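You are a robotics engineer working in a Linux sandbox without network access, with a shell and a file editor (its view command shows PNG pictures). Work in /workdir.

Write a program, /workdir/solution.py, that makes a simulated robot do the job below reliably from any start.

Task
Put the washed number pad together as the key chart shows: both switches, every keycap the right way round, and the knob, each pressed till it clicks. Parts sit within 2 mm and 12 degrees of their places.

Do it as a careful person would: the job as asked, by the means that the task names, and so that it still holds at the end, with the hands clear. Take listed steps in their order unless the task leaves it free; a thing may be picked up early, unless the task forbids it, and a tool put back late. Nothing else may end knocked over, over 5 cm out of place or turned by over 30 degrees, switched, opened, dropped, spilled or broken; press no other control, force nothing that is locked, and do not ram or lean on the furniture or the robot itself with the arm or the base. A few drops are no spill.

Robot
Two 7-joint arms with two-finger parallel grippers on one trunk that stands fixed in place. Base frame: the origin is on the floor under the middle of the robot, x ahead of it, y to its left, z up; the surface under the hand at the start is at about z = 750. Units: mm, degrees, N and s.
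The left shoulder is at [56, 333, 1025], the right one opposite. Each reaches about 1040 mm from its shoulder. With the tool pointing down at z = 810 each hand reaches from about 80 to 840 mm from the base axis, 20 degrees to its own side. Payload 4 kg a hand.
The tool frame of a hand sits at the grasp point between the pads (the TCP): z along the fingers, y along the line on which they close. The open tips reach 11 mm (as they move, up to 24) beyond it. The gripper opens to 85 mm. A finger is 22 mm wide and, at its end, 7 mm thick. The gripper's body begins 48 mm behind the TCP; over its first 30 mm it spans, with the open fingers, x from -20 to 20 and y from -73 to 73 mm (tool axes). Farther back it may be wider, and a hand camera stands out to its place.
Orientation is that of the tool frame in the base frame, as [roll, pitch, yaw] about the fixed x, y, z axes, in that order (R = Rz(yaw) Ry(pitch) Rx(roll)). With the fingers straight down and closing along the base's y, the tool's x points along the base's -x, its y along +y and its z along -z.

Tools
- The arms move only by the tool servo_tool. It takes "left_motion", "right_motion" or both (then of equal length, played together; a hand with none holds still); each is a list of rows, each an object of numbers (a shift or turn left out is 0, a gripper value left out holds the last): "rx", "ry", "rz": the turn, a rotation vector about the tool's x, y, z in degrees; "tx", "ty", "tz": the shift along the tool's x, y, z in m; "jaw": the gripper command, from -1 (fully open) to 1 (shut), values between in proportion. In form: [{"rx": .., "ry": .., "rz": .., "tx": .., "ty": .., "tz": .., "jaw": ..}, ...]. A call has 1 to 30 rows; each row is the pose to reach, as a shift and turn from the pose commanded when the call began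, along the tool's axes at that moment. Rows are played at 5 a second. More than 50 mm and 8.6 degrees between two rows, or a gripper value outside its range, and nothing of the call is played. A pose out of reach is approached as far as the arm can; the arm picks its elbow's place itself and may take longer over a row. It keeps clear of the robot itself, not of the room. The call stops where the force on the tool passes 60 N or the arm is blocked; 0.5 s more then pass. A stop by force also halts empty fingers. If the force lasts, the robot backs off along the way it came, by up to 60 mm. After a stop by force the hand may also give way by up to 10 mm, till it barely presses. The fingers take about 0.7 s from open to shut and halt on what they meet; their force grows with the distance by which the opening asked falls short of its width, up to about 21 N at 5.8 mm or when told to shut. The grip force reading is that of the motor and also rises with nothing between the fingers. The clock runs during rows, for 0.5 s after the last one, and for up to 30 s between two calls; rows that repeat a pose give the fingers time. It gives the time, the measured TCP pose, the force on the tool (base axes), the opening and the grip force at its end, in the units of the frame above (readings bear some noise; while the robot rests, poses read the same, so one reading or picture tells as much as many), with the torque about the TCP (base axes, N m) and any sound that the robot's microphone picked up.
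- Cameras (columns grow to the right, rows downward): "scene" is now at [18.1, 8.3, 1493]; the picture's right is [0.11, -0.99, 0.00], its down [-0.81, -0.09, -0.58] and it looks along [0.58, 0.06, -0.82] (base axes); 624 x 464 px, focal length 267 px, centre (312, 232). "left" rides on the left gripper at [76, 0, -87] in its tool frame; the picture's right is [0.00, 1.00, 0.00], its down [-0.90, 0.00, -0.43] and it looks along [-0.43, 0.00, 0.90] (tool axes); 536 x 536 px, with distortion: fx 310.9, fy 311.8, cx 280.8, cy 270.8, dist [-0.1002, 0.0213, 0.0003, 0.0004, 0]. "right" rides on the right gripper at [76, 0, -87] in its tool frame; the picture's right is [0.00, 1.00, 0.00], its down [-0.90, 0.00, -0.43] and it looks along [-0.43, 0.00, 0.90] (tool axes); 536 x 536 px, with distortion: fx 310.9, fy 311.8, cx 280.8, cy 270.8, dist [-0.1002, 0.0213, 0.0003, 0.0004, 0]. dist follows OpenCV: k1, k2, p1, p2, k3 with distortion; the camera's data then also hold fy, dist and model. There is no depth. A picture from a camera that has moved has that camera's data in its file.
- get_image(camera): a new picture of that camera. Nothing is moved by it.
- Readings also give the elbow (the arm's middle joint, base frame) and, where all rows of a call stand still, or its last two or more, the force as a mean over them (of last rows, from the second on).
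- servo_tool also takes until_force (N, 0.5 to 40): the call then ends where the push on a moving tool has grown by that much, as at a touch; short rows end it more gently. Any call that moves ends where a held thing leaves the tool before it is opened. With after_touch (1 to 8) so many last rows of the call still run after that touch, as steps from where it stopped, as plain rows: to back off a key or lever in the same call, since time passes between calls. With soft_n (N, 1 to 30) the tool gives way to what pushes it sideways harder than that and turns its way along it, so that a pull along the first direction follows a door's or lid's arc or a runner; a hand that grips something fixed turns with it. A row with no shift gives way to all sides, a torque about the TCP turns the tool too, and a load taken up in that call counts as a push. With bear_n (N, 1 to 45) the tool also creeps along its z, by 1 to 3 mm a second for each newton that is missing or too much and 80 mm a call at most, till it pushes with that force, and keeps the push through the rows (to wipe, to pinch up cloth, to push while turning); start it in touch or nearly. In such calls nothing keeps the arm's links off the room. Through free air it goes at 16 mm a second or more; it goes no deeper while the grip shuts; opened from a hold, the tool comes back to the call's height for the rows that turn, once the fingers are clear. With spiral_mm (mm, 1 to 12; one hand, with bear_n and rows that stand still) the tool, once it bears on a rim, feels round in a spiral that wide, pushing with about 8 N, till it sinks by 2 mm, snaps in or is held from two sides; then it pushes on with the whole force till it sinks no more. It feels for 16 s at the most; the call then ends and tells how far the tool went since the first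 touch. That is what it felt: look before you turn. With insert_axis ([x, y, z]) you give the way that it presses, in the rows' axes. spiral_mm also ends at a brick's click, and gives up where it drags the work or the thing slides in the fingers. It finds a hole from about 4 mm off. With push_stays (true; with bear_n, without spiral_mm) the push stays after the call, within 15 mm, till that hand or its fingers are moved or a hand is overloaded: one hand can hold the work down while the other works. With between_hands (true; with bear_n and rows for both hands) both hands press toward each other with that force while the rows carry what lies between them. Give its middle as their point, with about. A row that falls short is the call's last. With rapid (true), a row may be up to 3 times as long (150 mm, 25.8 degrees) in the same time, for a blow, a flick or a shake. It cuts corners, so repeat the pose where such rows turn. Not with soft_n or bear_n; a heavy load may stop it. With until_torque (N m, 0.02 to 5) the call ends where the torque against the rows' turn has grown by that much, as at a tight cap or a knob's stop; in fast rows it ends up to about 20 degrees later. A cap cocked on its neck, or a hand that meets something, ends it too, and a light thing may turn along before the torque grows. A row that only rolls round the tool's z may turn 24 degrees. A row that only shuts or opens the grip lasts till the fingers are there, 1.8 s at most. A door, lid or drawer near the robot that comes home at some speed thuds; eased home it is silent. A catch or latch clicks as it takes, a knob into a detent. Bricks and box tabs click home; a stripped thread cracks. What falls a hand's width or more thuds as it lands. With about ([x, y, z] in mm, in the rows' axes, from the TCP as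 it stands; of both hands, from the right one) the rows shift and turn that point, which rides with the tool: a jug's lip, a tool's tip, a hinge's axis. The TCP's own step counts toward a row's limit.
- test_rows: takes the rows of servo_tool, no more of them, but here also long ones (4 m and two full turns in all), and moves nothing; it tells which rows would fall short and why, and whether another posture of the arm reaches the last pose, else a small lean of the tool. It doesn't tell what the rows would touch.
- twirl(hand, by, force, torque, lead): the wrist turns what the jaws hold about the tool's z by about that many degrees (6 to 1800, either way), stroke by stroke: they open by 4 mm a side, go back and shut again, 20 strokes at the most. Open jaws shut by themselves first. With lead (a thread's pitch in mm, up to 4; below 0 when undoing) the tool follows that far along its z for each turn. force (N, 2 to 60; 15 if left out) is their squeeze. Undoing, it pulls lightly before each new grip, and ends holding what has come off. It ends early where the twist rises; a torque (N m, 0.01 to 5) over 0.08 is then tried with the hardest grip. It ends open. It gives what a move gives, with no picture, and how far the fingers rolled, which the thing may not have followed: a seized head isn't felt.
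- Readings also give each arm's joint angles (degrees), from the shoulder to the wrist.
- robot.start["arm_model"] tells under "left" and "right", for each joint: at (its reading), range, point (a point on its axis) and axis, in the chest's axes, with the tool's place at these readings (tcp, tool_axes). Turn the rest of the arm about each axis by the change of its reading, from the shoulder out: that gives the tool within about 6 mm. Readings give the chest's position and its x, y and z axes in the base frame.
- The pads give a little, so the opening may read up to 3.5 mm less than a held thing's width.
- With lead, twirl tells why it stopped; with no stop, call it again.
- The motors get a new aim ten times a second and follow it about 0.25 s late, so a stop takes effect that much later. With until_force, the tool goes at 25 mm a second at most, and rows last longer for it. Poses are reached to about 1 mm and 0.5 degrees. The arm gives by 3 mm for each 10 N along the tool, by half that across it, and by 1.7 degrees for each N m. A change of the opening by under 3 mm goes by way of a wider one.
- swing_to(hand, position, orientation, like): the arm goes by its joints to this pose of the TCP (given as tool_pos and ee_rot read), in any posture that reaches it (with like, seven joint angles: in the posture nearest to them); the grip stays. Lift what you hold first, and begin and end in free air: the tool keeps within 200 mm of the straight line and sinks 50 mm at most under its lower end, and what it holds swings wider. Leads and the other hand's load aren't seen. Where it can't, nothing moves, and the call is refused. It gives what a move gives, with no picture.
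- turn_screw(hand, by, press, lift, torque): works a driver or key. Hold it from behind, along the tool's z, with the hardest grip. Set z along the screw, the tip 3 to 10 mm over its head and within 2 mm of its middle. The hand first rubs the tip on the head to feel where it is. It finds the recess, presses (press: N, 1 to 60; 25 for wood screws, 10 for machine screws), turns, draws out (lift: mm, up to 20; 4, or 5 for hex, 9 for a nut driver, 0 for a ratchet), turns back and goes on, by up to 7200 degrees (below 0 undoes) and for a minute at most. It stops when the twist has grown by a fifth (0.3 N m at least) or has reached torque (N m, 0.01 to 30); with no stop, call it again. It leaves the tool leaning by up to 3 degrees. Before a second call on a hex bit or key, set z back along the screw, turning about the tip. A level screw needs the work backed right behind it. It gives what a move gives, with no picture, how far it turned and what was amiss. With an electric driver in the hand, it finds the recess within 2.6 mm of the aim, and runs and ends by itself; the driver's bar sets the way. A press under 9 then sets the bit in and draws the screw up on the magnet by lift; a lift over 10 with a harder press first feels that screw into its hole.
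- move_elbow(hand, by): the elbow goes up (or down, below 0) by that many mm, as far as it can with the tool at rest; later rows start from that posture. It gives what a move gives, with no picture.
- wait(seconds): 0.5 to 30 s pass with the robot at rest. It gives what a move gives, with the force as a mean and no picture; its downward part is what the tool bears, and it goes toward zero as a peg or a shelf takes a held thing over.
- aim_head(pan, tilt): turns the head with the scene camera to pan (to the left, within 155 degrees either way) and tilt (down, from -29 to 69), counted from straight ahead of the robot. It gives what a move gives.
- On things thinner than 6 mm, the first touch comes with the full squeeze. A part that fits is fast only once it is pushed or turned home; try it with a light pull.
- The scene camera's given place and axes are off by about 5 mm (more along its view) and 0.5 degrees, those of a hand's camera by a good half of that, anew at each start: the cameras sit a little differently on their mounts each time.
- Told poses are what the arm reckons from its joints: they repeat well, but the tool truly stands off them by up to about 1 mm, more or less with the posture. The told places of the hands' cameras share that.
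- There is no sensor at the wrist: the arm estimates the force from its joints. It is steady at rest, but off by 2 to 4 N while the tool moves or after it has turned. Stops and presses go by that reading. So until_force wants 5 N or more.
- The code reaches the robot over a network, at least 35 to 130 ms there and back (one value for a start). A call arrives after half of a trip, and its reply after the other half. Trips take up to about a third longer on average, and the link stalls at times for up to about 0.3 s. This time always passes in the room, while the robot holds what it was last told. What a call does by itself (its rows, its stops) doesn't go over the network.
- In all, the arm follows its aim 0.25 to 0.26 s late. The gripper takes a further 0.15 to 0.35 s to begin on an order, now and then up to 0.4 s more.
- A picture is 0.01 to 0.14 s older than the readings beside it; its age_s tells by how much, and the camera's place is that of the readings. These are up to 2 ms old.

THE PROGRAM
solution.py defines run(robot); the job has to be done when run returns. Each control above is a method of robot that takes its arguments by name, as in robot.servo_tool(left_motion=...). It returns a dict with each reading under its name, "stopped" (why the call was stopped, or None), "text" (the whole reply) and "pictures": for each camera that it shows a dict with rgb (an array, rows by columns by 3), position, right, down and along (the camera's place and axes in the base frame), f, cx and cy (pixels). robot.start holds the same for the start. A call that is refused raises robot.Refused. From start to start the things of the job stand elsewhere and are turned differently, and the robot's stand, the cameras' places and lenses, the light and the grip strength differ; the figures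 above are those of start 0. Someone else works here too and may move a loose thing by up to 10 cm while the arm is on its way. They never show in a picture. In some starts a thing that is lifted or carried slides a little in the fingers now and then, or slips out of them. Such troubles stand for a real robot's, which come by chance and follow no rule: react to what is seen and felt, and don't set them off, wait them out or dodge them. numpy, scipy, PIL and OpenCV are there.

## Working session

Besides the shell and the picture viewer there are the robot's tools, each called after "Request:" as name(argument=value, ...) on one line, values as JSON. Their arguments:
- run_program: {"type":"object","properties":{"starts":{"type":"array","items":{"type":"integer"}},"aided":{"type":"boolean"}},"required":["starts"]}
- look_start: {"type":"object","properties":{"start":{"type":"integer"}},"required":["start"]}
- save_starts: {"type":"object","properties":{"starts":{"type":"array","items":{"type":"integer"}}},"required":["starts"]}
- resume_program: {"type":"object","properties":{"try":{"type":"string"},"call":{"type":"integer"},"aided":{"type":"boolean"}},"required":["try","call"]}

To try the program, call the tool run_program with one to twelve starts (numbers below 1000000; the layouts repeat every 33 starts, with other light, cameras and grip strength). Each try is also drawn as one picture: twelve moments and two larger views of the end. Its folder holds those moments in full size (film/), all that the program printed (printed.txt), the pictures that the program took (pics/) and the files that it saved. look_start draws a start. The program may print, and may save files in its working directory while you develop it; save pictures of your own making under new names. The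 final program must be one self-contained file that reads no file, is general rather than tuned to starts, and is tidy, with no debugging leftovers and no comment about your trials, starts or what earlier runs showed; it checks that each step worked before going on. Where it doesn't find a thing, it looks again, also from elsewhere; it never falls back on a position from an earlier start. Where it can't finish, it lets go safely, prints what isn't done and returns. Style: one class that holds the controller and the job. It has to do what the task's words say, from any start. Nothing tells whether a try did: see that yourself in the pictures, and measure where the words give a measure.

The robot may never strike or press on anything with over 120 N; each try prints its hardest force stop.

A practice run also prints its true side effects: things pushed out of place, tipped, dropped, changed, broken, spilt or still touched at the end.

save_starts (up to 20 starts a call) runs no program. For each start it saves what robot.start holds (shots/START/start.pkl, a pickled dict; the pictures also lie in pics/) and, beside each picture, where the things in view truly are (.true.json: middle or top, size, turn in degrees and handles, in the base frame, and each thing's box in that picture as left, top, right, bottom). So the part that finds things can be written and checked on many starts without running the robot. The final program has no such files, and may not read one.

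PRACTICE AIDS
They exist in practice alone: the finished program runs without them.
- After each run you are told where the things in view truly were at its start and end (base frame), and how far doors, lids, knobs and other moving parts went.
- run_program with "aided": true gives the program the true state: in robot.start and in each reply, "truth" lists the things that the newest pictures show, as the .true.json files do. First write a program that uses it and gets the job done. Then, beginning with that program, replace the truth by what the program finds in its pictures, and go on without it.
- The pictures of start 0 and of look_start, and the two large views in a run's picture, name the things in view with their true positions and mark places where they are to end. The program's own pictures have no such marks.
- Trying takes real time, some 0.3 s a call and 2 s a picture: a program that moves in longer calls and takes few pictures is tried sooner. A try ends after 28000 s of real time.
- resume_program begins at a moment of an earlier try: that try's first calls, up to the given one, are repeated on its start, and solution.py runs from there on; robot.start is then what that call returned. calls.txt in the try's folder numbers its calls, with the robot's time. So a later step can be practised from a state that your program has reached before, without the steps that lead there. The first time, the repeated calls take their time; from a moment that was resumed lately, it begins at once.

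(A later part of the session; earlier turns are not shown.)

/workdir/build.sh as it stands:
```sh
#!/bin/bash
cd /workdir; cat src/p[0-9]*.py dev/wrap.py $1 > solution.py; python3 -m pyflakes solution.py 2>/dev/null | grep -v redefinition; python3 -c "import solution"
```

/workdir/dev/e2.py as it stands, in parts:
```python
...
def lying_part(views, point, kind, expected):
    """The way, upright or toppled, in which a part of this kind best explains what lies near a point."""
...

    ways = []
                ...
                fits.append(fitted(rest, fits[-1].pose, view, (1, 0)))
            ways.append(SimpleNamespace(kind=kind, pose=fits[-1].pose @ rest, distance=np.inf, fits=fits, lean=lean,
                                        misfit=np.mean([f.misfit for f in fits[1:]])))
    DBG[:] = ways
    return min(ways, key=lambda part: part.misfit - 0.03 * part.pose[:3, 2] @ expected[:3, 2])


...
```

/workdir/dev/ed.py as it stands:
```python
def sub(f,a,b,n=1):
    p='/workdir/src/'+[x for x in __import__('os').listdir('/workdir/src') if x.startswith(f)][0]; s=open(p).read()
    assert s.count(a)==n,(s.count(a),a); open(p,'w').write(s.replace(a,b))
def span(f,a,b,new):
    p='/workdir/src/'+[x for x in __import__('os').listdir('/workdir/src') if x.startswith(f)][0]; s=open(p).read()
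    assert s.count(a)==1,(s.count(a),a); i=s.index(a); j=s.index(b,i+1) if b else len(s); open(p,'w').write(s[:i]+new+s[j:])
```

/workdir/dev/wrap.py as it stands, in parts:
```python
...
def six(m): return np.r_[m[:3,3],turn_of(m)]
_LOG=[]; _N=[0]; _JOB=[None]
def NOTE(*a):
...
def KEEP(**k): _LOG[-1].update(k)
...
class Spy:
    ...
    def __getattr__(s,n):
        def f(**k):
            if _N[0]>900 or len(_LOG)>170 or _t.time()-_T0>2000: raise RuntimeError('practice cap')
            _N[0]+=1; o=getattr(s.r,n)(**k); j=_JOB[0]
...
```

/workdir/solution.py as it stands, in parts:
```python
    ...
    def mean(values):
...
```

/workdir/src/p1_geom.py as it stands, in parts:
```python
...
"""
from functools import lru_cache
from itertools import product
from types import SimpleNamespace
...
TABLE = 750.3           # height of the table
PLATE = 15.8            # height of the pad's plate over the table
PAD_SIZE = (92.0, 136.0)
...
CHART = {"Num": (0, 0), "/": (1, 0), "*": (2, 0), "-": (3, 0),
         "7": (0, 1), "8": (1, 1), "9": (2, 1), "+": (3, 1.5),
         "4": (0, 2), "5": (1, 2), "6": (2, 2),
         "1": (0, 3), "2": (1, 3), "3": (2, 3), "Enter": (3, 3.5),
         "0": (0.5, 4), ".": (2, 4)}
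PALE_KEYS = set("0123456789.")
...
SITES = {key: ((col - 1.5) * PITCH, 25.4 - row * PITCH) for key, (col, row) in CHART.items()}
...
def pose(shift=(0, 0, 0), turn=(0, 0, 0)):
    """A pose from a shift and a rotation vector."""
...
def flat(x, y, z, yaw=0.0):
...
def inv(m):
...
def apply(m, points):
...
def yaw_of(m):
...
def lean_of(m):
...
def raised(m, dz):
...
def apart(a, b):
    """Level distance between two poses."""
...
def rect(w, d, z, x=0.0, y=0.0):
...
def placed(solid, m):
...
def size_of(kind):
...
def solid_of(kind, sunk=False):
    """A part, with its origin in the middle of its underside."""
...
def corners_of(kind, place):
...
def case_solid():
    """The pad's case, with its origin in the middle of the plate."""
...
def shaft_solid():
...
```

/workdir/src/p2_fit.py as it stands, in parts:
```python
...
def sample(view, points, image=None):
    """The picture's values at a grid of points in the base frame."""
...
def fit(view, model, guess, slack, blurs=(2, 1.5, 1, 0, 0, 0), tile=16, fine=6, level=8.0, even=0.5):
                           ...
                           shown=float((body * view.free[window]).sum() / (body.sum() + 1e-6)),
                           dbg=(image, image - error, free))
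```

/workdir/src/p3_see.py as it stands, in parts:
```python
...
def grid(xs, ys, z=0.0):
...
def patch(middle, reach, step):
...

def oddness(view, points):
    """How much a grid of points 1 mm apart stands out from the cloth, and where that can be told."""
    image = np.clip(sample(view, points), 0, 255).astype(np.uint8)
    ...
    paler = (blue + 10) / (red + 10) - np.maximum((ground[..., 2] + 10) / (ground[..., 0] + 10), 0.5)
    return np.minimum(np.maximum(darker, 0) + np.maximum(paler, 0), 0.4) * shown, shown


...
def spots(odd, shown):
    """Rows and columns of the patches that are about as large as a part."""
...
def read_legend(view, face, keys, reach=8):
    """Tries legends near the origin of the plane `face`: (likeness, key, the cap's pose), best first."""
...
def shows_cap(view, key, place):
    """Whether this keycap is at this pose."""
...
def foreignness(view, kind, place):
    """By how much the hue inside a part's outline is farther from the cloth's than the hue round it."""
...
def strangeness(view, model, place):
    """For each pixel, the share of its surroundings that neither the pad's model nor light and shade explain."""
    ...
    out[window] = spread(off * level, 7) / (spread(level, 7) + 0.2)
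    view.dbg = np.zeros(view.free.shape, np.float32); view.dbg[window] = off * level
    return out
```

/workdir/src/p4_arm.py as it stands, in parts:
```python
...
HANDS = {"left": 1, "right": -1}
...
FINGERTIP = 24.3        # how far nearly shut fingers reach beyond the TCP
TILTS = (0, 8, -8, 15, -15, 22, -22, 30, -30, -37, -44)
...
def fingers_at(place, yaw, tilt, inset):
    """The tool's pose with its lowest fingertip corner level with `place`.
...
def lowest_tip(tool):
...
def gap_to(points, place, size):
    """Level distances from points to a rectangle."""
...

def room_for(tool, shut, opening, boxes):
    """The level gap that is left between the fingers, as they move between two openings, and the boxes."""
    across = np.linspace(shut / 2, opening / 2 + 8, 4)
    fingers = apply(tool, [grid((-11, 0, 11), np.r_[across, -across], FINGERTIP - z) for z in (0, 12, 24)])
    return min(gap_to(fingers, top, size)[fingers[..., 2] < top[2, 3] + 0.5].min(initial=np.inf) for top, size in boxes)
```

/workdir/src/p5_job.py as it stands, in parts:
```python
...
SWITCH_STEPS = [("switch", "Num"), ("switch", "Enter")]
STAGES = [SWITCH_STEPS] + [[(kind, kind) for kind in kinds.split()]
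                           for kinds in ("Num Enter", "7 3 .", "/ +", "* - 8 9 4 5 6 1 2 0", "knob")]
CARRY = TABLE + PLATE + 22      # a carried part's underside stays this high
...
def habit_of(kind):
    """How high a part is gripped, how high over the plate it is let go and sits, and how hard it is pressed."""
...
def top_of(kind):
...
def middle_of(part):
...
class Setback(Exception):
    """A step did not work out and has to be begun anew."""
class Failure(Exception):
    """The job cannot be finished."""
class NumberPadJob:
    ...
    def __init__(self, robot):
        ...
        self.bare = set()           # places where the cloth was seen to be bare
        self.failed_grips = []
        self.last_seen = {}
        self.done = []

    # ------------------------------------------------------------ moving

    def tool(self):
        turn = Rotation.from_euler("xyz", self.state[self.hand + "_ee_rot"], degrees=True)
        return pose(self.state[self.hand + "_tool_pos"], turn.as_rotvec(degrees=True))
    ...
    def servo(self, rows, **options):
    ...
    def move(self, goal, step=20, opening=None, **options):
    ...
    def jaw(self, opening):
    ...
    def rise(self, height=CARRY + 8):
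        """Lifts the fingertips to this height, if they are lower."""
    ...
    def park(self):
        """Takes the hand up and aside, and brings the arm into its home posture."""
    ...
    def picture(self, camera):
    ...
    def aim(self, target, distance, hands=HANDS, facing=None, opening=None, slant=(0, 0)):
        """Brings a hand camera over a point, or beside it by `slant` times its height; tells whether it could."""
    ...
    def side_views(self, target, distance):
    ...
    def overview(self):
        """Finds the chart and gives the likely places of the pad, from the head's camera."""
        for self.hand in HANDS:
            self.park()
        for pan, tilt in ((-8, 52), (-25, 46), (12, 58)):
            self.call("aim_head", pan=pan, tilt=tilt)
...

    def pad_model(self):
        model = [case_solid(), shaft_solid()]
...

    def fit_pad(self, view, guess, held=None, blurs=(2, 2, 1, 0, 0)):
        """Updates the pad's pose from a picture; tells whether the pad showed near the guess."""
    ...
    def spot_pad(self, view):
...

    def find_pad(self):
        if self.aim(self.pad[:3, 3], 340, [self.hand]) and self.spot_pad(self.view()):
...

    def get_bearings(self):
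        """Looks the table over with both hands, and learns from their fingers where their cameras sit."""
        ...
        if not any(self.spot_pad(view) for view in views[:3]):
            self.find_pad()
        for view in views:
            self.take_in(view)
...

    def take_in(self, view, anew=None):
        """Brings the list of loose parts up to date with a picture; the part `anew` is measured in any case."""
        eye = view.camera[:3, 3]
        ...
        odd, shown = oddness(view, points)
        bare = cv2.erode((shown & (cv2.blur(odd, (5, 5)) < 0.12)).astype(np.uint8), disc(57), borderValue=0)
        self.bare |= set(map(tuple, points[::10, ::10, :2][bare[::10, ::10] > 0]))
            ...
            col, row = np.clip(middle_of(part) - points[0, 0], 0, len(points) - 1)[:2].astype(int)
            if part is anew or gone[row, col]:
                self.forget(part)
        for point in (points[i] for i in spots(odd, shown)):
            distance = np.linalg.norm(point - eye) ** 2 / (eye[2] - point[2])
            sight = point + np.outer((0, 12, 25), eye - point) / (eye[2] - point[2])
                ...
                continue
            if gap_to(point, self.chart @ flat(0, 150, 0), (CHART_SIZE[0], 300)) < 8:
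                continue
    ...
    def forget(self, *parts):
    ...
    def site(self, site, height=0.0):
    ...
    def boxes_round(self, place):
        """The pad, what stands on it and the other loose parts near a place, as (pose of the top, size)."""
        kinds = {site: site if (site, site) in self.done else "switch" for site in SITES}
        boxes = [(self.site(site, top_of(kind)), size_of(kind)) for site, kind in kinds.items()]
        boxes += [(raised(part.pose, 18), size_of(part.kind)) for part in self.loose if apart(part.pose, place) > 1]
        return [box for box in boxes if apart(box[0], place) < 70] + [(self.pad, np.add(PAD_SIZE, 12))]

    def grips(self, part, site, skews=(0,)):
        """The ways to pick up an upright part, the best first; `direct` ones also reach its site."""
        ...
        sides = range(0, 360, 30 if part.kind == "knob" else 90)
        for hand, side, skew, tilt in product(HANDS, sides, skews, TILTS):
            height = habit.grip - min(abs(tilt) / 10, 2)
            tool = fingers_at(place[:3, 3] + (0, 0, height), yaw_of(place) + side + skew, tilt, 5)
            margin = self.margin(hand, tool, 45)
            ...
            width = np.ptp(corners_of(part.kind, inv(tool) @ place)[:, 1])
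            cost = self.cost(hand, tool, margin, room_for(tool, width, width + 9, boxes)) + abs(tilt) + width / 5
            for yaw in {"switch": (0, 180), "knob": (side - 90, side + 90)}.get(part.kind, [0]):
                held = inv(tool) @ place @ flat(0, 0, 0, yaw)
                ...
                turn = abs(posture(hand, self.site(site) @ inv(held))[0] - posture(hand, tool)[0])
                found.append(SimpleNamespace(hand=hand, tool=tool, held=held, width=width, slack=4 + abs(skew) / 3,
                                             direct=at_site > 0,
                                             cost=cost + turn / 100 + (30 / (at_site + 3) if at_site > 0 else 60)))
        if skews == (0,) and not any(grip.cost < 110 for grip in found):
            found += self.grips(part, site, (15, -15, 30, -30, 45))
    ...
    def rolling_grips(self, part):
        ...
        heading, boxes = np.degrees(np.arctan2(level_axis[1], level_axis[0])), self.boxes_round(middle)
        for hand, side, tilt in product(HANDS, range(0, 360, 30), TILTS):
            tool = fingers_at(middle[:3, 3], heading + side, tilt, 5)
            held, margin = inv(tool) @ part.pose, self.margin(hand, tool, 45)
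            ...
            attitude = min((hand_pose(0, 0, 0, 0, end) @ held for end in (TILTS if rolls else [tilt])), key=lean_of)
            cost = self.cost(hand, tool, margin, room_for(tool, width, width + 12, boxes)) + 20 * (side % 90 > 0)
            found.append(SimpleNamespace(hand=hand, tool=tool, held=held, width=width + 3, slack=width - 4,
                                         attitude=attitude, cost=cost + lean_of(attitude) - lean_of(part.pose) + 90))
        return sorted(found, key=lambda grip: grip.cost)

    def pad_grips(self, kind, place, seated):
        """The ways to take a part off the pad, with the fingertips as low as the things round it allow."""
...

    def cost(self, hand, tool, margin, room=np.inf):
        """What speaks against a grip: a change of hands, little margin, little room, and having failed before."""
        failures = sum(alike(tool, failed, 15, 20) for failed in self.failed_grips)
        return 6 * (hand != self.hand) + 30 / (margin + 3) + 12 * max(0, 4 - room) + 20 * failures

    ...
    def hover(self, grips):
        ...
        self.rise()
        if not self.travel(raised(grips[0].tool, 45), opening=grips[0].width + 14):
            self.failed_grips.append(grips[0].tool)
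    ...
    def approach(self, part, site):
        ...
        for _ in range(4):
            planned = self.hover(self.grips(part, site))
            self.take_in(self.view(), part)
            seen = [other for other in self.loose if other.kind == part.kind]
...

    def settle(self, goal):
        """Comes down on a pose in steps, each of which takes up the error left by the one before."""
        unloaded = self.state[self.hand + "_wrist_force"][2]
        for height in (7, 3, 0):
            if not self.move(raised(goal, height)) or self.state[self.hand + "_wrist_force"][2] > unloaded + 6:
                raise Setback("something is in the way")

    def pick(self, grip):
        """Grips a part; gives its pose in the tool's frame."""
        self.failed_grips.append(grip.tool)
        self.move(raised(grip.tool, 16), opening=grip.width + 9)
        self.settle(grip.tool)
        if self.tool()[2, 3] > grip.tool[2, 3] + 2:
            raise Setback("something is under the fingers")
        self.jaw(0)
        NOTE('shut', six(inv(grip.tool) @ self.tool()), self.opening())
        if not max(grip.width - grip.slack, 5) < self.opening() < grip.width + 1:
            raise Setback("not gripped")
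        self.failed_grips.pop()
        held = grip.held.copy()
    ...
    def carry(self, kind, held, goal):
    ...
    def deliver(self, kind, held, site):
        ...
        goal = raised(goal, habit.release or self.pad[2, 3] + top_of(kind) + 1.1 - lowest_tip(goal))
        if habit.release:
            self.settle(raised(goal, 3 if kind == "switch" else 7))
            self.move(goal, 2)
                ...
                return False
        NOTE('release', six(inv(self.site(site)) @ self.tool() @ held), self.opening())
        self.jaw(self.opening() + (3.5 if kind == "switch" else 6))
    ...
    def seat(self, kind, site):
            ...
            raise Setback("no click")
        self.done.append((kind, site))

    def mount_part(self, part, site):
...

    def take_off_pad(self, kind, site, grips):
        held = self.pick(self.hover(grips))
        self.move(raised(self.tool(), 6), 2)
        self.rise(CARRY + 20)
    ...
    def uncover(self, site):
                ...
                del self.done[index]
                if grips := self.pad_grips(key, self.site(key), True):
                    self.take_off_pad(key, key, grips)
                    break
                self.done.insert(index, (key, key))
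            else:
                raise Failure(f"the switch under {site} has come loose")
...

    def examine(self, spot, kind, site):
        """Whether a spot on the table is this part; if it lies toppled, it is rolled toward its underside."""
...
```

View /workdir/v/a.png

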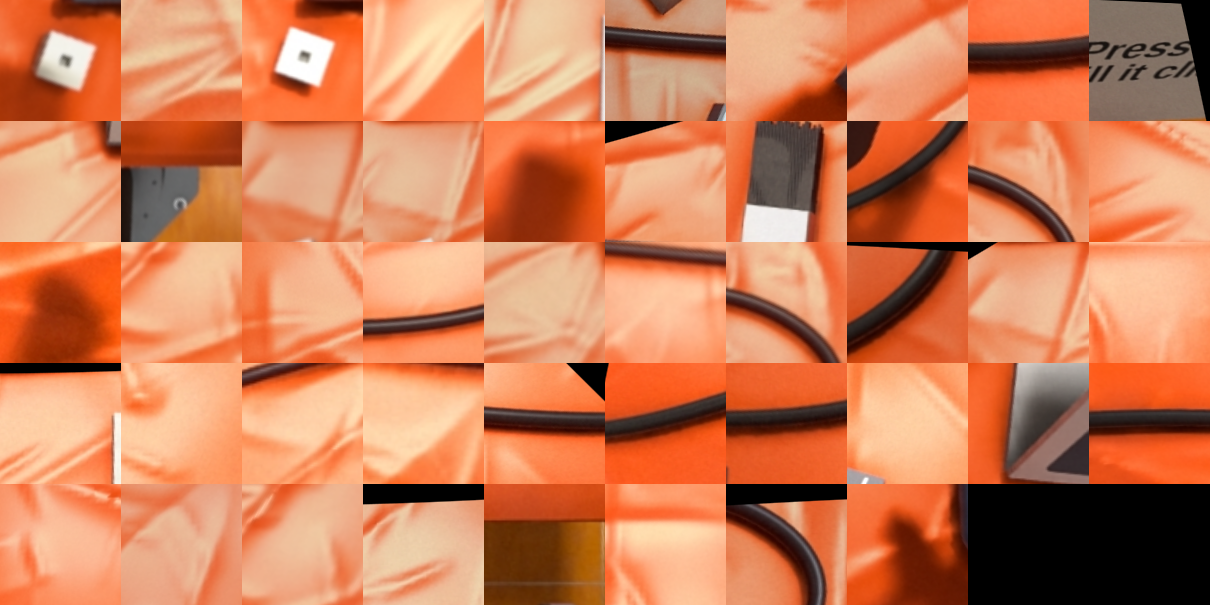

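```bash
cd /workdir/dev; cat > e3.py <<'E'
from ed import *
sub('p1','from functools import lru_cache\n','from collections import Counter\nfrom functools import lru_cache\n')
sub('p3','''distance=np.inf, fits=fits, lean=lean,
''','''distance=np.inf,
''')
sub('p3','    DBG[:] = ways\n','')
sub('p3','    view.dbg = np.zeros(view.free.shape, np.float32); view.dbg[window] = off * level\n','')
sub('p2',''',
                           dbg=(image, image - error, free))''',')')
span('p4','def room_for(',None,'''def room_for(tool, shut, opening, boxes):
    """The level gap that is left between the fingers, as they move between two openings, and the boxes."""
    across = np.linspace(shut / 2, opening / 2 + 7, 8)
    fingers = apply(tool, [grid(np.linspace(-11, 11, 7), np.r_[across, -across], FINGERTIP - z) for z in (0, 12, 24)])
    return min(gap_to(fingers[fingers[..., 2] < top[2, 3] + 0.5], top, size).min(initial=np.inf) for top, size in boxes)
''')
sub('p5','''        self.failed_grips = []
        self.last_seen = {}
        self.done = []
''','''        self.last_seen = {}
        self.failed_grips = []
        self.dismissed = []         # spots on the table that were not the part looked for
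        self.mislaid = []           # steps whose part has left the fingers without being seated
        self.tries, self.pad_tries = Counter(), Counter()
        self.done = []
''')
sub('p5','''        for self.hand in HANDS:
            self.park()
''','''        for self.hand in sorted(HANDS, key=lambda hand: hand == self.hand):
            self.park()
''')
span('p5','    def find_pad(self)','    def get_bearings','''    def find_pad(self, hands=HANDS):
        def shows(guess):
            return self.aim(guess[:3, 3], 340, hands) and self.spot_pad(self.view())

        if not (shows(self.pad) or any(map(shows, self.overview()))):
            raise Setback("the pad is not in sight")

''')
sub('p5','''                self.find_pad()
                just_found''','''                self.find_pad([self.hand])
                just_found''')
sub('p5','''    def take_in(self, view, anew=None):
        """Brings the list of loose parts up to date with a picture; the part `anew` is measured in any case."""''','''    def take_in(self, view):
        """Brings the list of loose parts up to date with a picture."""''')
sub('p5','if part is anew or gone[row, col]','if gone[row, col]')
span('p5','        kinds = {site: site if','        boxes += [(raised(part.pose, 18)','''        boxes = [(self.site(site, top_of(kind)), size_of(kind)) for kind, site in self.done if kind != "switch"]
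        boxes += [(self.site(site, height), (width, width)) for site in SITES for height, width in ((6.6, 15), (10.1, 4.2))]
''')
sub('p5','''held=held, width=width, slack=4 + abs(skew) / 3,
                                             direct=at_site > 0,''','''held=held, opening=width + 9,
                                             widths=(width - 4 - abs(skew) / 3, width + 1), direct=at_site > 0,''')
sub('p5','held=held, width=width + 3, slack=width - 4,','held=held, opening=width + 12, widths=(7, width + 4),')
sub('p5','12 * max(0, 4 - room)','12 * max(0, 5 - room)')
sub('p5','grip.cost < 110','grip.cost < 120')
span('p5','    def pad_grips','    def cost(','''    def pad_grips(self, kind, place, play):
        """The ways to take a part off the pad, with the fingertips as low as the things round it allow."""
        boxes, found = self.boxes_round(place), []
        for hand, side, tilt in product(HANDS, range(0, 360, 45), TILTS):
            for height, shift in product((3, 7.2, 11.2, 17.3), (0, 4, -4)):
                tip = flat(*place[:2, 3], self.pad[2, 3] + height, yaw_of(place) + side)
                tool = fingers_at(apply(tip, (shift, 0, 0)), yaw_of(tip), tilt, 5)
                held, margin = inv(tool) @ place, self.margin(hand, tool, 45)
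                if margin < 0:
                    break
                opening = np.ptp(corners_of(kind, held)[:, 1]) + play
                if room_for(tool, 14, opening, boxes) > 0.3:
                    cost = self.cost(hand, tool, margin) + abs(tilt) + abs(shift) + 8 * max(height, 10) + opening / 2
                    found.append(SimpleNamespace(hand=hand, tool=tool, held=held, opening=opening, widths=(5, opening - 1),
                                                 cost=cost + 3 * height + 15 * (side % 90 > 0)))
                    break
        return sorted(found, key=lambda grip: grip.cost)

''')
sub('p5','opening=grips[0].width + 14','opening=grips[0].opening + 5')
sub('p5','''            planned = self.hover(self.grips(part, site))
            self.take_in(self.view(), part)''','''            self.forget(part)
            planned = self.hover(self.grips(part, site))
            self.take_in(self.view())''')
span('p5','    def settle(','        self.failed_grips.pop()','''    def settle(self, goal):
        """Comes down on a pose in steps, each taking up the error of the last; tells whether the way was free."""
        unloaded = self.state[self.hand + "_wrist_force"][2]
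        return all(self.move(raised(goal, height)) and self.state[self.hand + "_wrist_force"][2] < unloaded + 6
                   for height in (7, 3, 0))

    def pick(self, grip):
        """Grips a part; gives its pose in the tool's frame."""
        self.failed_grips.append(grip.tool)
        self.move(raised(grip.tool, 16), opening=grip.opening)
        if not self.settle(grip.tool) or self.tool()[2, 3] > grip.tool[2, 3] + 2:
            raise Setback("something is under the fingers")
        self.jaw(0)
        NOTE('shut', six(inv(grip.tool) @ self.tool()), self.opening(), self.state[self.hand + "_finger_force"])
        if not grip.widths[0] < self.opening() < grip.widths[1]:
            raise Setback("not gripped")
''')
span('p5','''        if habit.release:
            self.settle(''','''        NOTE('release''','''        if not self.settle(raised(goal, {"switch": 3, "knob": 7}.get(kind, 0))):
            return False
        if habit.release:
            self.move(goal, 2)
            NOTE('in', six(inv(self.site(site)) @ self.tool() @ held))
            if self.tool()[2, 3] > goal[2, 3] + 1.3:
                self.servo([{}] * 3, bear_n=8, spiral_mm=3)
        elif self.in_hand(self.view(), kind, held) is None:
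            return False
''')
sub('p5','''        self.done.append((kind, site))
''','''        self.mislaid.remove((kind, site))
        self.done.append((kind, site))
''')
sub('p5','''        self.forget(part)
        if not (grip.direct''','''        self.forget(part)
        self.mislaid.append((part.kind, site))
        if not (grip.direct''')
sub('p5','''                if grips := self.pad_grips(key, self.site(key), True):
                    self.take_off_pad(key, key, grips)
                    break
                self.done.insert(index, (key, key))
''','''                grips = self.pad_grips(key, self.site(key, habit_of(key).seat), 9)
                self.done.insert(index, (key, key))
                if grips and lowest_tip(grips[0].tool) < self.pad[2, 3] + top_of(key):
                    held = self.pick(self.hover(grips))
                    self.mislaid.append(self.done.pop(index))
                    self.take_off_pad(key, held, key)
                    break
''')
sub('p5','''    def take_off_pad(self, kind, site, grips):
        held = self.pick(self.hover(grips))
''','''    def take_off_pad(self, kind, held, site):
''')
span('p5','    def examine(',None,'''    def surplus(self, kind):
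        """How many more parts of this kind are known to stand on the table than are still needed."""
        needed = sum(step[0] == kind for steps in self.steps_left() for step in steps)
        return sum(part.kind == kind for part in self.loose) - needed

    def examine(self, spot, kind):
        """Looks at a spot on the table from two sides; gives the part of this kind that lies there, or None."""
        def here():
            return [other for other in self.loose if apart(other.pose, spot.pose) < 16]

        self.forget(spot)
        self.dismissed.append(spot.pose)
        views = list(self.side_views(middle_of(spot), 175))
        KEEP(spot=middle_of(spot), kind=kind)
        for view in views:
            self.take_in(view)
        if not here() or any(other.kind in CHART and self.surplus(other.kind) == 0 for other in here()):
            return next((other for other in here() if other.kind == kind), None)
        part = lying_part(views, middle_of(here()[0]), kind, self.last_seen.get(kind, self.pad))
        foreign = np.mean([foreignness(view, kind, part.pose) for view in views])
        NOTE('examined', kind, middle_of(part), round(lean_of(part.pose)), part.misfit, foreign)
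        if part.misfit - foreign > 0.28:
            return None
        self.forget(*here())
        self.loose.append(part)
        return part

    def search_table(self, place, kind, site):
        """Looks for a part round a place, and rolls it toward its underside if it has toppled; tells whether it is there."""
        def suspect(spot):
            if apart(spot.pose, place) > 170 or any(apart(spot.pose, other) < 10 for other in self.dismissed):
                return False
            near = cv2.pointPolygonTest(self.work_area, spot.pose[:2, 3].tolist(), True) > -130
            return near and (spot.kind == kind or self.surplus(spot.kind) > 0)

        if self.aim((*place[:2, 3], TABLE), 260, facing=180 + 30 * (self.tries[kind, site] % 3), opening=85):
            self.take_in(self.view())
        suspects = sorted(filter(suspect, self.loose), key=lambda spot: apart(spot.pose, place) - 60 * (spot.kind == kind))
        for spot in suspects[:3]:
            sure = kind in CHART and spot.kind == kind and spot.misfit < 0.3
            part = spot if sure else self.examine(spot, kind)
            if part and lean_of(part.pose) > 1:
                self.forget(part)
                grip = self.hover(self.rolling_grips(part))
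                self.set_down(kind, self.pick(grip), site, grip.attitude)
                self.dismissed.clear()
                return True
            if part and self.surplus(kind) >= 0:
                self.mislaid.remove((kind, site))
                self.dismissed.clear()
                return True
        return False

    def strangest(self, views, points, *steps):
        """Of these points on the pad, the one that looks least as it should after these further steps, and how much so."""
        model, points = self.pad_model(*steps), apply(self.pad, points)
        score = np.prod([sample(view, points, strangeness(view, model, self.pad)) for view in views], 0)
        return points.reshape(-1, 3)[score.argmax()], score.max() ** (1 / len(views))

    def search_pad(self, kind, site, least):
        """Looks for a part on the pad, and presses it or takes it off; tells whether it is there."""
        views = [view for view in self.side_views(self.pad[:3, 3], 220) if self.fit_pad(view, self.pad)]
        KEEP(stray=kind)
        if not views:
            self.find_pad()
            raise Setback("the pad has moved")
        if kind in CHART:
            on_site = any(self.sits(view, kind) for view in views)
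        else:
            middle = patch((*SITES[site], top_of(kind) - 2), 2, 2)
            on_site = self.strangest(views, middle, (kind, site))[1] < 0.6 * self.strangest(views, middle)[1] - 0.03
        xs, ys = (np.arange(-length / 2, length / 2 + 1, 2) for length in PAD_SIZE)
        point, score = self.strangest(views, np.vstack([grid(xs, ys, z) for z in (10, 15, 20)]))
        NOTE('stray', kind, on_site, apply(inv(self.pad), point), score)
        if not on_site and score < least:
            return False
        self.pad_tries[site] += 1
        if on_site and self.pad_tries[site] % 3 == 1:
            self.seat(kind, site)
            return True
        place, play = flat(*point[:2], self.pad[2, 3] + 17, yaw_of(self.pad)), (4, 20, 14, 9)[self.pad_tries[site] % 4]
        if play < 10 and apart(place, self.site(site)) < 7:
            place = self.site(site, 17)
        for height in (0, 6.7, 10.1, 16.2) if kind in CHART else ():
            seen = read_legend(views[0], flat(*point[:2], self.pad[2, 3] + height + size_of(kind)[2]), [kind], 16)[0][2]
            if all(shows_cap(view, kind, seen) for view in views):
                place, play = seen, 7
        self.take_off_pad(kind, self.pick(self.hover(self.pad_grips(kind, place, play))), site)
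        return True

    def search(self, kind, site):
        """Looks for a part: first where it was last seen, then on the pad and all over the table."""
        last = self.last_seen.get(kind, self.pad)
        around = [pose((x, y, 0)) @ self.pad for y in (-330, -110, 110, 330) for x in (-110, 110)]
        places = [last] + sorted(around, key=lambda place: apart(place, last))
        places.insert(int(gap_to(last[:3, 3], self.pad, PAD_SIZE) > 5), None)
        for place in places:
            if self.search_pad(kind, site, 0.11) if place is None else self.search_table(place, kind, site):
                return
        self.dismissed.clear()
        self.tries[kind, site] += 4
        self.search_pad(kind, site, 0.04)

    def let_go(self):
        """Lowers what the fingers hold till it touches, opens them and lifts them clear."""
        if self.opening() > 1.5 and self.state[self.hand + "_finger_force"] > 5:
            if lowest_tip(self.tool()) > CARRY:
                self.move(raised(self.tool(), TABLE + 4 - lowest_tip(self.tool())), 4, until_force=7)
            self.jaw(self.opening() + 8)
        self.rise()

    # ------------------------------------------------------------ the whole job

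    def steps_left(self):
        """The steps that are not done, stage by stage."""
        return [steps for stage in STAGES if (steps := [step for step in stage if step not in self.done])]

    def advance(self):
        """Does the next thing that is due."""
        def effort(option):
            (_, site), part = option
            return min([grip.cost for grip in self.grips(part, site)] + [500]) + 20 * part.misfit

        if self.work_area is None:
            self.get_bearings()
        if not self.mislaid:
            self.secure()
        if not self.steps_left():
            return
        steps = self.mislaid or self.steps_left()[0]
        options = [(step, part) for step in steps for part in self.loose if part.kind == step[0] and not self.mislaid]
        step, part = min(options, key=effort, default=(steps[-1], None))
        self.tries[step] += 1
        if self.tries[step] > 20:
            raise Failure(f"no success with the part '{step[0]}'")
        if part:
            self.mount_part(part, step[1])
        else:
            self.mislaid = self.mislaid or [step]
            self.search(*step)

    def inspect(self):
        """Compares the keycaps on the finished pad with the chart."""
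        unseen = list(CHART)
        for view in self.side_views(self.pad[:3, 3], 190):
            if self.fit_pad(view, self.pad):
                unseen = [key for key in unseen if not shows_cap(view, key, self.site(key, habit_of(key).seat))]
        if unseen:
            print("Clicked home, but not recognised in the last look:", ", ".join(unseen))

    def attempt(self, action):
        """Tells whether an action went through without a setback."""
        try:
            action()
        except (Setback, self.robot.Refused) as setback:
            print("Setback:", setback)
            NOTE('SETBACK', setback)
            return False
        return True

    def run(self):
        setbacks = 0
        try:
            while self.steps_left() or self.snaps - self.pops < len(self.done):
                if not self.attempt(self.advance):
                    self.attempt(self.let_go)
                    setbacks += 1 if self.done else 3
                if setbacks > 40:
                    raise Failure("too many setbacks")
            self.attempt(self.inspect)
            print("All parts have clicked home.")
        except Failure as reason:
            left = [site if kind == site else f"{kind} under {site}" for steps in self.steps_left() for kind, site in steps]
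            print(f"Stopped: {reason}. Not mounted:", ", ".join(left) or "nothing")
        finally:
            self.attempt(self.let_go)
            self.attempt(self.park)
''')
span('p5','    def pad_model(self):','    def fit_pad(','''    def pad_model(self, *further_steps):
        model, done = [case_solid(), shaft_solid()], self.done + list(further_steps)
        if ("knob", "knob") in done:
            model[1] = placed(solid_of("knob"), flat(*SITES["knob"], habit_of("knob").seat))
        for key in CHART:
            if ("switch", key) in done or ("switch", key) not in SWITCH_STEPS:
                model.append(placed(solid_of("switch", True), flat(*SITES[key], habit_of("switch").seat)))
            if (key, key) in done:
                cap = placed(solid_of(key), flat(*SITES[key], habit_of(key).seat))
                tint = "cream" if key in PALE_KEYS else "blue" if key == "Enter" else "grey"
                model[-1] = model[-1] + [(corners, tint + shade) for corners, shade in cap]
        return model

''')
E
python3 e3.py; cd ..; ./build.sh; cat dev/x4.py; cat dev/brief.py; python3 - <<'E'
import pickle
L=pickle.load(open('/workdir/runs/019_start3/log.pkl','rb'))
print([(e['st'][e['cam']+'_width'],e['st'][e['cam']+'_finger_force']) for e in L[8:24]])
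E
```

```text
NAMES=dict(zip('lock divide times minus plus enter zero one two three four five six seven eight nine loose dot point'.split(),['Num','/','*','-','+','Enter']+list('0123456789')+['switch','.','.']))
def kind_of(t): return NAMES.get(t['name'].split()[0],'knob' if 'knob' in t['name'] else None)
def true(job,kind,near):
    T=[t for t in _LOG[-1]['truth'] if kind_of(t)==kind]
    t=min(T,key=lambda t:np.hypot(*(t['centre'][:2]-near[:2])),default=None)
    NOTE('TRUE',kind,t and (t['centre'],t['yaw'],t['tilt'])); return t
def topple(job,part,site,h):
    o=[]
    for g in job.rolling_grips(part):
        if g.cost>=0 and abs(g.held[1,2])<0.3 and abs(g.held[1,:3]).max()>0.99:
            g.attitude=max((hand_pose(0,0,0,0,e)@g.held for e in TILTS),key=lean_of)
            g.cost=job.cost(g.hand,g.tool,job.margin(g.hand,g.tool,45),room_for(g.tool,g.width,g.width+9,job.boxes_round(pose(middle_of(part)))))-lean_of(g.attitude)+g.width/5; o.append(g)
    g=job.hover(sorted(o,key=lambda g:g.cost)); held=job.pick(g)
    job.forget(*(q for q in job.loose if np.hypot(*(middle_of(q)-middle_of(part))[:2])<14))
    job.set_down(part.kind,held,site,g.attitude)
def right(job,kind,site,again):
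    for n in range(5):
        p=job.last_seen[kind][:3,3]; job.aim((*p[:2],TABLE),230,opening=85); job.take_in(job.view()); KEEP(lost=kind); true(job,kind,p)
        spot=min(job.loose,key=lambda q:np.hypot(*(q.pose[:2,3]-p[:2]))); NOTE('spot',spot.kind,spot.pose[:2,3])
        if again and n==0:
            V=[]
            for v in job.side_views(middle_of(spot),175): V.append(v); KEEP(spot=middle_of(spot),kind=kind)
            q=lying_part(V,middle_of(spot),kind); job.forget(spot); topple(job,q,site,0); continue
        if spot.kind==kind and kind in CHART: return
        if not job.examine(spot,kind,site) or job.opening()>80: return
def EXPERIMENT(job):
    job.get_bearings(); rng=np.random.default_rng(int(job.pad[0,3]*10))
    K=['switch','knob',str(rng.choice(list('0+')+['Enter'])),str(rng.choice(list('/*-')+['Num'])),str(rng.choice(list('78945')))]
    for kind in rng.permutation(K)[:3].tolist():
        site='Num' if kind=='switch' else kind; NOTE('== topple',kind)
        try:
            part,_=job.approach(next(p for p in job.loose if p.kind==kind),site)
            topple(job,part,site,0); right(job,kind,site,rng.random()<0.5)
        except Exception as e: NOTE('SETBACK',repr(e),traceback.format_exc()[-300:] if not isinstance(e,Setback) else ''); job.let_go()
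    def drop(kind):
        site='Num' if kind=='switch' else kind; NOTE('== drop',kind)
        part,grip=job.approach(next(p for p in job.loose if p.kind==kind),site); held=job.pick(grip); job.forget(part)
        g=job.pad@flat(rng.uniform(-30,30),rng.uniform(-50,50),22) if grip.direct else None
        job.carry(kind,held,g); job.jaw(40)
        for n in range(3):
            V=[]
            for v in job.side_views(job.pad[:3,3],220): V.append(v); job.fit_pad(v,job.pad); KEEP(stray=kind,pad=job.pad)
            t=true(job,kind,g[:3,3]); p,s=job.stray_on_pad(V); NOTE('stray',p[:3,3],float(s))
            if t and t['centre'][2]<765: return
            try: job.take_off_pad(kind,site,job.pad_grips(kind,pose(t['centre']+rng.uniform(-2,2,3)) if t else p,False)); break
            except Setback as e: NOTE('SETBACK',e); job.let_go()
        right(job,kind,site,False)
    plan=[('d','switch'),('m','5'),('m','6'),('m','2'),('m','3'),('d',str(rng.choice(list('/*-+')))),('m','8'),('m','9'),('d',str(rng.choice(list('741')))),('d',str(rng.choice(['knob','Num','+'])))]
    for what,kind in plan:
        try: drop(kind) if what=='d' else job.mount_part(next(p for p in job.loose if p.kind==kind),kind)
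        except RuntimeError: raise
        except Exception as e: NOTE('SETBACK',repr(e),traceback.format_exc()[-300:] if not isinstance(e,Setback) else ''); job.let_go()
import sys,re,glob
for d in sorted(glob.glob('/workdir/runs/'+sys.argv[1]+'*')):
    print('==',d)
    try: L=open(d+'/say.txt').read().split('\n')
    except OSError: continue
    blocks=[[]]
    for l in L:
        if re.match(r'\d+ p\d+ grip ',l): blocks.append([])
        blocks[-1].append(l)
    ok=[]
    for b in blocks:
        t='\n'.join(b)
        if ' grip ' in b[0] and len([l for l in b if l])<=10 and 'snap' in t and 'stopped' not in t and 'Trace' not in t and 'pop' not in t and t.count('pressed')==1 and 'SETBACK' not in t and 'thud' not in t:
            w=b[0].split(); ok.append(f'{w[3]}({w[4][0]}{w[0]})'); continue
        if ok: print('ok',*ok); ok=[]
        last=None
        for l in b:
            if l.split()[2:]!=last and ' mount ' not in l: print(l[:int(sys.argv[2]) if len(sys.argv)>2 else 170])
            last=l.split()[2:]
    if ok: print('ok',*ok)
[(85.0, 0.0), (29.7, 0.1), (12.2, 33.5), (28.7, 0.0), (12.2, 32.6), (31.8, 0.1), (16.1, 32.7), (16.1, 32.6), (22.0, 0.1), (31.8, 0.1), (31.8, 0.1), (16.4, 33.5), (16.4, 33.0), (22.0, 0.0), (31.8, 0.0), (16.4, 32.8)]
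```

```bash
cd /workdir/dev; cat > e4.py <<'E'
from ed import *
sub('p3','''def oddness(view, points):
    """How much a grid of points 1 mm apart stands out from the cloth, and where that can be told."""''','''def oddness(view, points, pad_gap=np.inf):
    """How much a grid of points 1 mm apart stands out from the cloth, and where that can be told.

    Given the points' distances from the pad's outline, the pad and its shadow are left out.
    """''')
sub('p3','''    return np.minimum(np.maximum(darker, 0) + np.maximum(paler, 0), 0.4) * shown, shown''','''    odd = np.maximum(darker, 0) * (pad_gap > 25) + np.maximum(paler, 0) * (pad_gap > 1.5)
    return np.minimum(odd, 0.4) * shown, shown''')
span('p5','    def take_in(self, view):','        bare = cv2.erode','''    def take_in(self, view, near=None):
        """Brings the list of loose parts up to date with a picture, which was taken to see the place `near`."""
        eye = view.camera[:3, 3]
        points = patch((*np.round(eye[:2], -1), TABLE + 7), round(1.15 * (eye[2] - TABLE), -1), 1)
        sight = (eye - points) / (eye[2] - TABLE - 7)
        pad_gap = np.min([gap_to(points + sight * (height - 7), self.pad, PAD_SIZE) + inset
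                          for height, inset in ((0, 0), (PLATE, 0), (PLATE + top_of("1"), 6))], 0)
        by_pad = near is not None and gap_to(near[:3, 3], self.pad, PAD_SIZE) < 30 and self.fit_pad(view, self.pad)
        odd, shown = oddness(view, points, pad_gap if by_pad else np.inf)
''')
sub('p5','''        pad_gap = np.min([gap_to(points + sight * (height - 7), self.pad, PAD_SIZE) + inset
                          for height, inset in ((0, 0), (PLATE, 0), (PLATE + top_of("1"), 6))], 0)
        by_pad = near is not None and gap_to(near[:3, 3], self.pad, PAD_SIZE) < 30 and self.fit_pad(view, self.pad)
''','''        by_pad = near is not None and gap_to(near[:3, 3], self.pad, PAD_SIZE) < 30 and self.fit_pad(view, self.pad)
        pad_gap = np.min([gap_to(points + sight * (height - 7), self.pad, PAD_SIZE) + inset
                          for height, inset in ((0, 0), (PLATE, 0), (PLATE + top_of("1"), 6))], 0)
''')
span('p5','        for point in (points[i] for i in spots','            if gap_to(point, self.chart','''        for point in (points[i] for i in spots(odd, shown) if pad_gap[i] > 2):
            distance = np.linalg.norm(point - eye) ** 2 / (eye[2] - point[2])
            if np.hypot(*(point - eye)[:2]) > 1.1 * (eye[2] - TABLE):
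                continue
''')
sub('p5','''            planned = self.hover(self.grips(part, site))
            self.take_in(self.view())''','''            planned = self.hover(self.grips(part, site))
            self.take_in(self.view(), part.pose)''')
sub('p5','''        for view in views:
            self.take_in(view)
        if not here()''','''        for view in views:
            self.take_in(view, spot.pose)
        if not here()''')
sub('p5','''opening=85):
            self.take_in(self.view())
        suspects''','''opening=85):
            self.take_in(self.view(), place)
        suspects''')
sub('p5','''        self.forget(spot)
        self.dismissed.append(spot.pose)
''','''        self.forget(spot)
''')
span('p5','''        def suspect(spot):''','''            if part and lean_of(part.pose) > 1''','''        def remoteness(spot):
            examined = sum(apart(spot.pose, other) < 10 for other in self.examined)
            outside = -cv2.pointPolygonTest(self.work_area, spot.pose[:2, 3].tolist(), True)
            return max(apart(spot.pose, place), outside + 40) + 100 * examined - 60 * (spot.kind == kind)

        if self.aim((*place[:2, 3], TABLE), 260, facing=180 + 30 * (self.tries[kind, site] % 3), opening=85):
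            self.take_in(self.view(), place)
        suspects = [spot for spot in self.loose if spot.kind == kind or self.surplus(spot.kind) > 0]
        for spot in sorted(suspects, key=remoteness)[:3]:
            if remoteness(spot) > 170:
                break
            sure = kind in CHART and spot.kind == kind and spot.misfit < 0.3
            part = spot if sure else self.examine(spot, kind)
            self.examined += [spot.pose] * (1 if part else 2)
''')
sub('p5','self.dismissed.clear()','self.examined.clear()',3)
sub('p5','self.dismissed = []         # spots on the table that were not the part looked for','self.examined = []          # the spots that the present search has looked at')
sub('p5','''        places = [last] + sorted(around, key=lambda place: apart(place, last))
        places.insert(int(gap_to(last[:3, 3], self.pad, PAD_SIZE) > 5), None)''','''        around += [self.pad @ flat(*corner) for corner in rect(*np.add(PAD_SIZE, 30), 0)[::2]]
        places = [last] + sorted(around, key=lambda place: apart(place, last))
        places.insert(self.pad_tries[site] or int(gap_to(last[:3, 3], self.pad, PAD_SIZE) > 5), None)''')
sub('p5','''    def grips(self, part, site, skews=(0,)):''','''    def grips(self, part, site, dodges=((0, 0),)):''')
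sub('p5','''for hand, side, skew, tilt in product(HANDS, sides, skews, TILTS):
            height = habit.grip - min(abs(tilt) / 10, 2)
            tool = fingers_at(place[:3, 3] + (0, 0, height), yaw_of(place) + side + skew, tilt, 5)''','''for hand, side, (skew, shift), tilt in product(HANDS, sides, dodges, TILTS):
            tip = place @ flat(0, 0, habit.grip - min(abs(tilt) / 10, 2), side + skew)
            tool = fingers_at(apply(tip, (shift, 0, 0)), yaw_of(tip), tilt, 0 if shift else 5)''')
sub('p5','''        if skews == (0,) and not any(grip.cost < 120 for grip in found):
            found += self.grips(part, site, (15, -15, 30, -30, 45))''','''        if len(dodges) == 1 and not any(grip.cost < 50 for grip in found):
            found += self.grips(part, site, ((0, 6), (0, -6), (15, 0), (-15, 0), (30, 0), (-30, 0), (45, 0)))''')
sub('p5','''boxes)) + abs(tilt) + width / 5
''','''boxes))
            cost += abs(tilt) + abs(shift) + abs(skew) / 2 + width / 5
''')
sub('p5','''        for hand, side, tilt in product(HANDS, range(0, 360, 30), TILTS):
            tool = fingers_at(middle[:3, 3], heading + side, tilt, 5)''','''        for hand, side, tilt, shift in product(HANDS, range(0, 360, 30), TILTS, (0, 8, -8)):
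            tip = middle @ flat(0, 0, 0, heading + side)
            tool = fingers_at(apply(tip, (shift, 0, 0)), yaw_of(tip), tilt, 0 if shift else 5)''')
sub('p5','''boxes)) + 20 * (side % 90 > 0)
''','''boxes))
            cost += 20 * (side % 90 > 0) + 2 * abs(shift) + lean_of(attitude) - lean_of(part.pose) + 90
''')
sub('p5','attitude=attitude, cost=cost + lean_of(attitude) - lean_of(part.pose) + 90))','attitude=attitude, cost=cost))')
sub('p5','(self.pad, np.add(PAD_SIZE, 12))','(self.pad, PAD_SIZE)')
sub('p5','12 * max(0, 5 - room) + 20 * failures','8 * max(0, 5 - room) + 60 * max(0, 1 - room) + 20 * failures')
E
python3 e4.py; cd ..
cat > dev/x5.py <<'E'
NAMES=dict(zip('lock divide times minus plus enter zero one two three four five six seven eight nine loose dot point'.split(),['Num','/','*','-','+','Enter']+list('0123456789')+['switch','.','.']))
def kind_of(t): return NAMES.get(t['name'].split()[0],'knob' if 'knob' in t['name'] else None)
def EXPERIMENT(job):
    rng=np.random.default_rng(int(job.state['right_tool_pos'][0]*10+abs(job.state['left_tool_pos'][1])*1000))
    todo={'switch','knob',*rng.choice(list(CHART),6,replace=False).tolist()}
    deliver,search,view=job.deliver,job.search,job.view; want=[]
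    def d(kind,held,site):
        if kind not in todo: return deliver(kind,held,site)
        for _ in range(20):
            p=rng.uniform(-1,1,2)*(40,62); u=rng.random()
            if u<0.5:
                a=int(rng.random()<0.4); p[a]=np.sign(p[a])*(PAD_SIZE[a]/2+size_of(kind)[a]/2+rng.uniform(-7,6))
            elif u<0.7: p=SITES[site]+rng.uniform(-6,6,2)
            g=job.pad@flat(*p,22,rng.uniform(-15,15))
            if job.margin(job.hand,g@inv(held))>0: break
        else: return deliver(kind,held,site)
        job.carry(kind,held,g); todo.remove(kind); NOTE('== DROP',kind,p); job.jaw(job.opening()+20); raise Setback('dropped')
    def s(kind,site): want[:]=[kind]; NOTE('search',kind); return search(kind,site)
    def v():
        o=view()
        if want:
            NOTE('TRUE',want[0],[(t['centre'],apply(inv(job.pad),t['centre']).round().tolist(),t['yaw'],t['tilt']) for t in _LOG[-1]['truth'] or [] if kind_of(t)==want[0]]); want.clear()
        return o
    job.deliver,job.search,job.view=d,s,v
    job.run()
print=lambda *a: None if a[0]=='Setback:' else (NOTE(*a),__builtins__['print'](*a) if isinstance(__builtins__,dict) else __builtins__.print(*a))
E
sed -i 's/_N\[0\]>900 or len(_LOG)>170 or _t.time()-_T0>2000/_N[0]>1400 or len(_LOG)>260 or _t.time()-_T0>3300/' dev/wrap.py; ./build.sh dev/x5.py; sed -n '/def grips/,/def cost/p' src/p5_job.py; df -h /workdir | tail -1; du -sh runs
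```

```text
    def grips(self, part, site, dodges=((0, 0),)):
        """The ways to pick up an upright part, the best first; `direct` ones also reach its site."""
        place, habit, boxes, found = part.pose, habit_of(part.kind), self.boxes_round(part.pose), []
        sides = range(0, 360, 30 if part.kind == "knob" else 90)
        for hand, side, (skew, shift), tilt in product(HANDS, sides, dodges, TILTS):
            tip = place @ flat(0, 0, habit.grip - min(abs(tilt) / 10, 2), side + skew)
            tool = fingers_at(apply(tip, (shift, 0, 0)), yaw_of(tip), tilt, 0 if shift else 5)
            margin = self.margin(hand, tool, 45)
            if margin < 0:
                continue
            width = np.ptp(corners_of(part.kind, inv(tool) @ place)[:, 1])
            cost = self.cost(hand, tool, margin, room_for(tool, width, width + 9, boxes))
            cost += abs(tilt) + abs(shift) + abs(skew) / 2 + width / 5
            for yaw in {"switch": (0, 180), "knob": (side - 90, side + 90)}.get(part.kind, [0]):
                held = inv(tool) @ place @ flat(0, 0, 0, yaw)
                at_site = -1 if skew else self.margin(hand, self.site(site) @ inv(held), 25)
                turn = abs(posture(hand, self.site(site) @ inv(held))[0] - posture(hand, tool)[0])
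                found.append(SimpleNamespace(hand=hand, tool=tool, held=held, opening=width + 9,
                                             widths=(width - 4 - abs(skew) / 3, width + 1), direct=at_site > 0,
                                             cost=cost + turn / 100 + (30 / (at_site + 3) if at_site > 0 else 60)))
        if len(dodges) == 1 and not any(grip.cost < 50 for grip in found):
            found += self.grips(part, site, ((0, 6), (0, -6), (15, 0), (-15, 0), (30, 0), (-30, 0), (45, 0)))
        return sorted(found, key=lambda grip: grip.cost)

    def rolling_grips(self, part):
        """The ways to pick up a toppled part, each with the attitude into which it can then be rolled."""
        middle, found = flat(*middle_of(part)[:2], TABLE + 2), []
        level_axis = min(part.pose[:3, :2].T, key=lambda axis: abs(axis[2]))
        heading, boxes = np.degrees(np.arctan2(level_axis[1], level_axis[0])), self.boxes_round(middle)
        for hand, side, tilt, shift in product(HANDS, range(0, 360, 30), TILTS, (0, 8, -8)):
            tip = middle @ flat(0, 0, 0, heading + side)
            tool = fingers_at(apply(tip, (shift, 0, 0)), yaw_of(tip), tilt, 0 if shift else 5)
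            held, margin = inv(tool) @ part.pose, self.margin(hand, tool, 45)
            if margin < 0:
                continue
            width, rolls = np.ptp(corners_of(part.kind, held)[:, 1]), side % 90 == 0 and abs(held[1, 2]) < 0.3
            attitude = min((hand_pose(0, 0, 0, 0, end) @ held for end in (TILTS if rolls else [tilt])), key=lean_of)
            cost = self.cost(hand, tool, margin, room_for(tool, width, width + 12, boxes))
            cost += 20 * (side % 90 > 0) + 2 * abs(shift) + lean_of(attitude) - lean_of(part.pose) + 90
            found.append(SimpleNamespace(hand=hand, tool=tool, held=held, opening=width + 12, widths=(7, width + 4),
                                         attitude=attitude, cost=cost))
        return sorted(found, key=lambda grip: grip.cost)

    def pad_grips(self, kind, place, play):
        """The ways to take a part off the pad, with the fingertips as low as the things round it allow."""
        boxes, found = self.boxes_round(place), []
        for hand, side, tilt in product(HANDS, range(0, 360, 45), TILTS):
            for height, shift in product((3, 7.2, 11.2, 17.3), (0, 4, -4)):
                tip = flat(*place[:2, 3], self.pad[2, 3] + height, yaw_of(place) + side)
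                tool = fingers_at(apply(tip, (shift, 0, 0)), yaw_of(tip), tilt, 5)
                held, margin = inv(tool) @ place, self.margin(hand, tool, 45)
                if margin < 0:
                    break
                opening = np.ptp(corners_of(kind, held)[:, 1]) + play
                if room_for(tool, 14, opening, boxes) > 0.3:
                    cost = self.cost(hand, tool, margin) + abs(tilt) + abs(shift) + 8 * max(height, 10) + opening / 2
                    found.append(SimpleNamespace(hand=hand, tool=tool, held=held, opening=opening, widths=(5, opening - 1),
                                                 cost=cost + 3 * height + 15 * (side % 90 > 0)))
                    break
        return sorted(found, key=lambda grip: grip.cost)

    def cost(self, hand, tool, margin, room=np.inf):
/dev/vda        252G  5.1G   77G   7% /
3.0G	runs
```

```bash
cd /workdir/dev; cat > e5.py <<'E'
from ed import *
sub('p5','''            cost = self.cost(hand, tool, margin, room_for(tool, width, width + 9, boxes))
            cost += abs(tilt) + abs(shift) + abs(skew) / 2 + width / 5
''','''            room = room_for(tool, width, width + 9, boxes)
            cost = self.cost(hand, tool, margin, room) + abs(tilt) + abs(shift) + abs(skew) / 2 + width / 5
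''')
sub('p5','held=held, opening=width + 9,\n','held=held, room=room, opening=width + 9,\n')
sub('p5','''        if len(dodges) == 1 and not any(grip.cost < 50 for grip in found):''','''        if len(dodges) == 1 and not any(grip.room > 2 for grip in found):''')
E
python3 e5.py; cd ..; ./build.sh dev/x5.py; rm -rf src_bak2; cp -r src src_bak2
```

```text
(no output)
```

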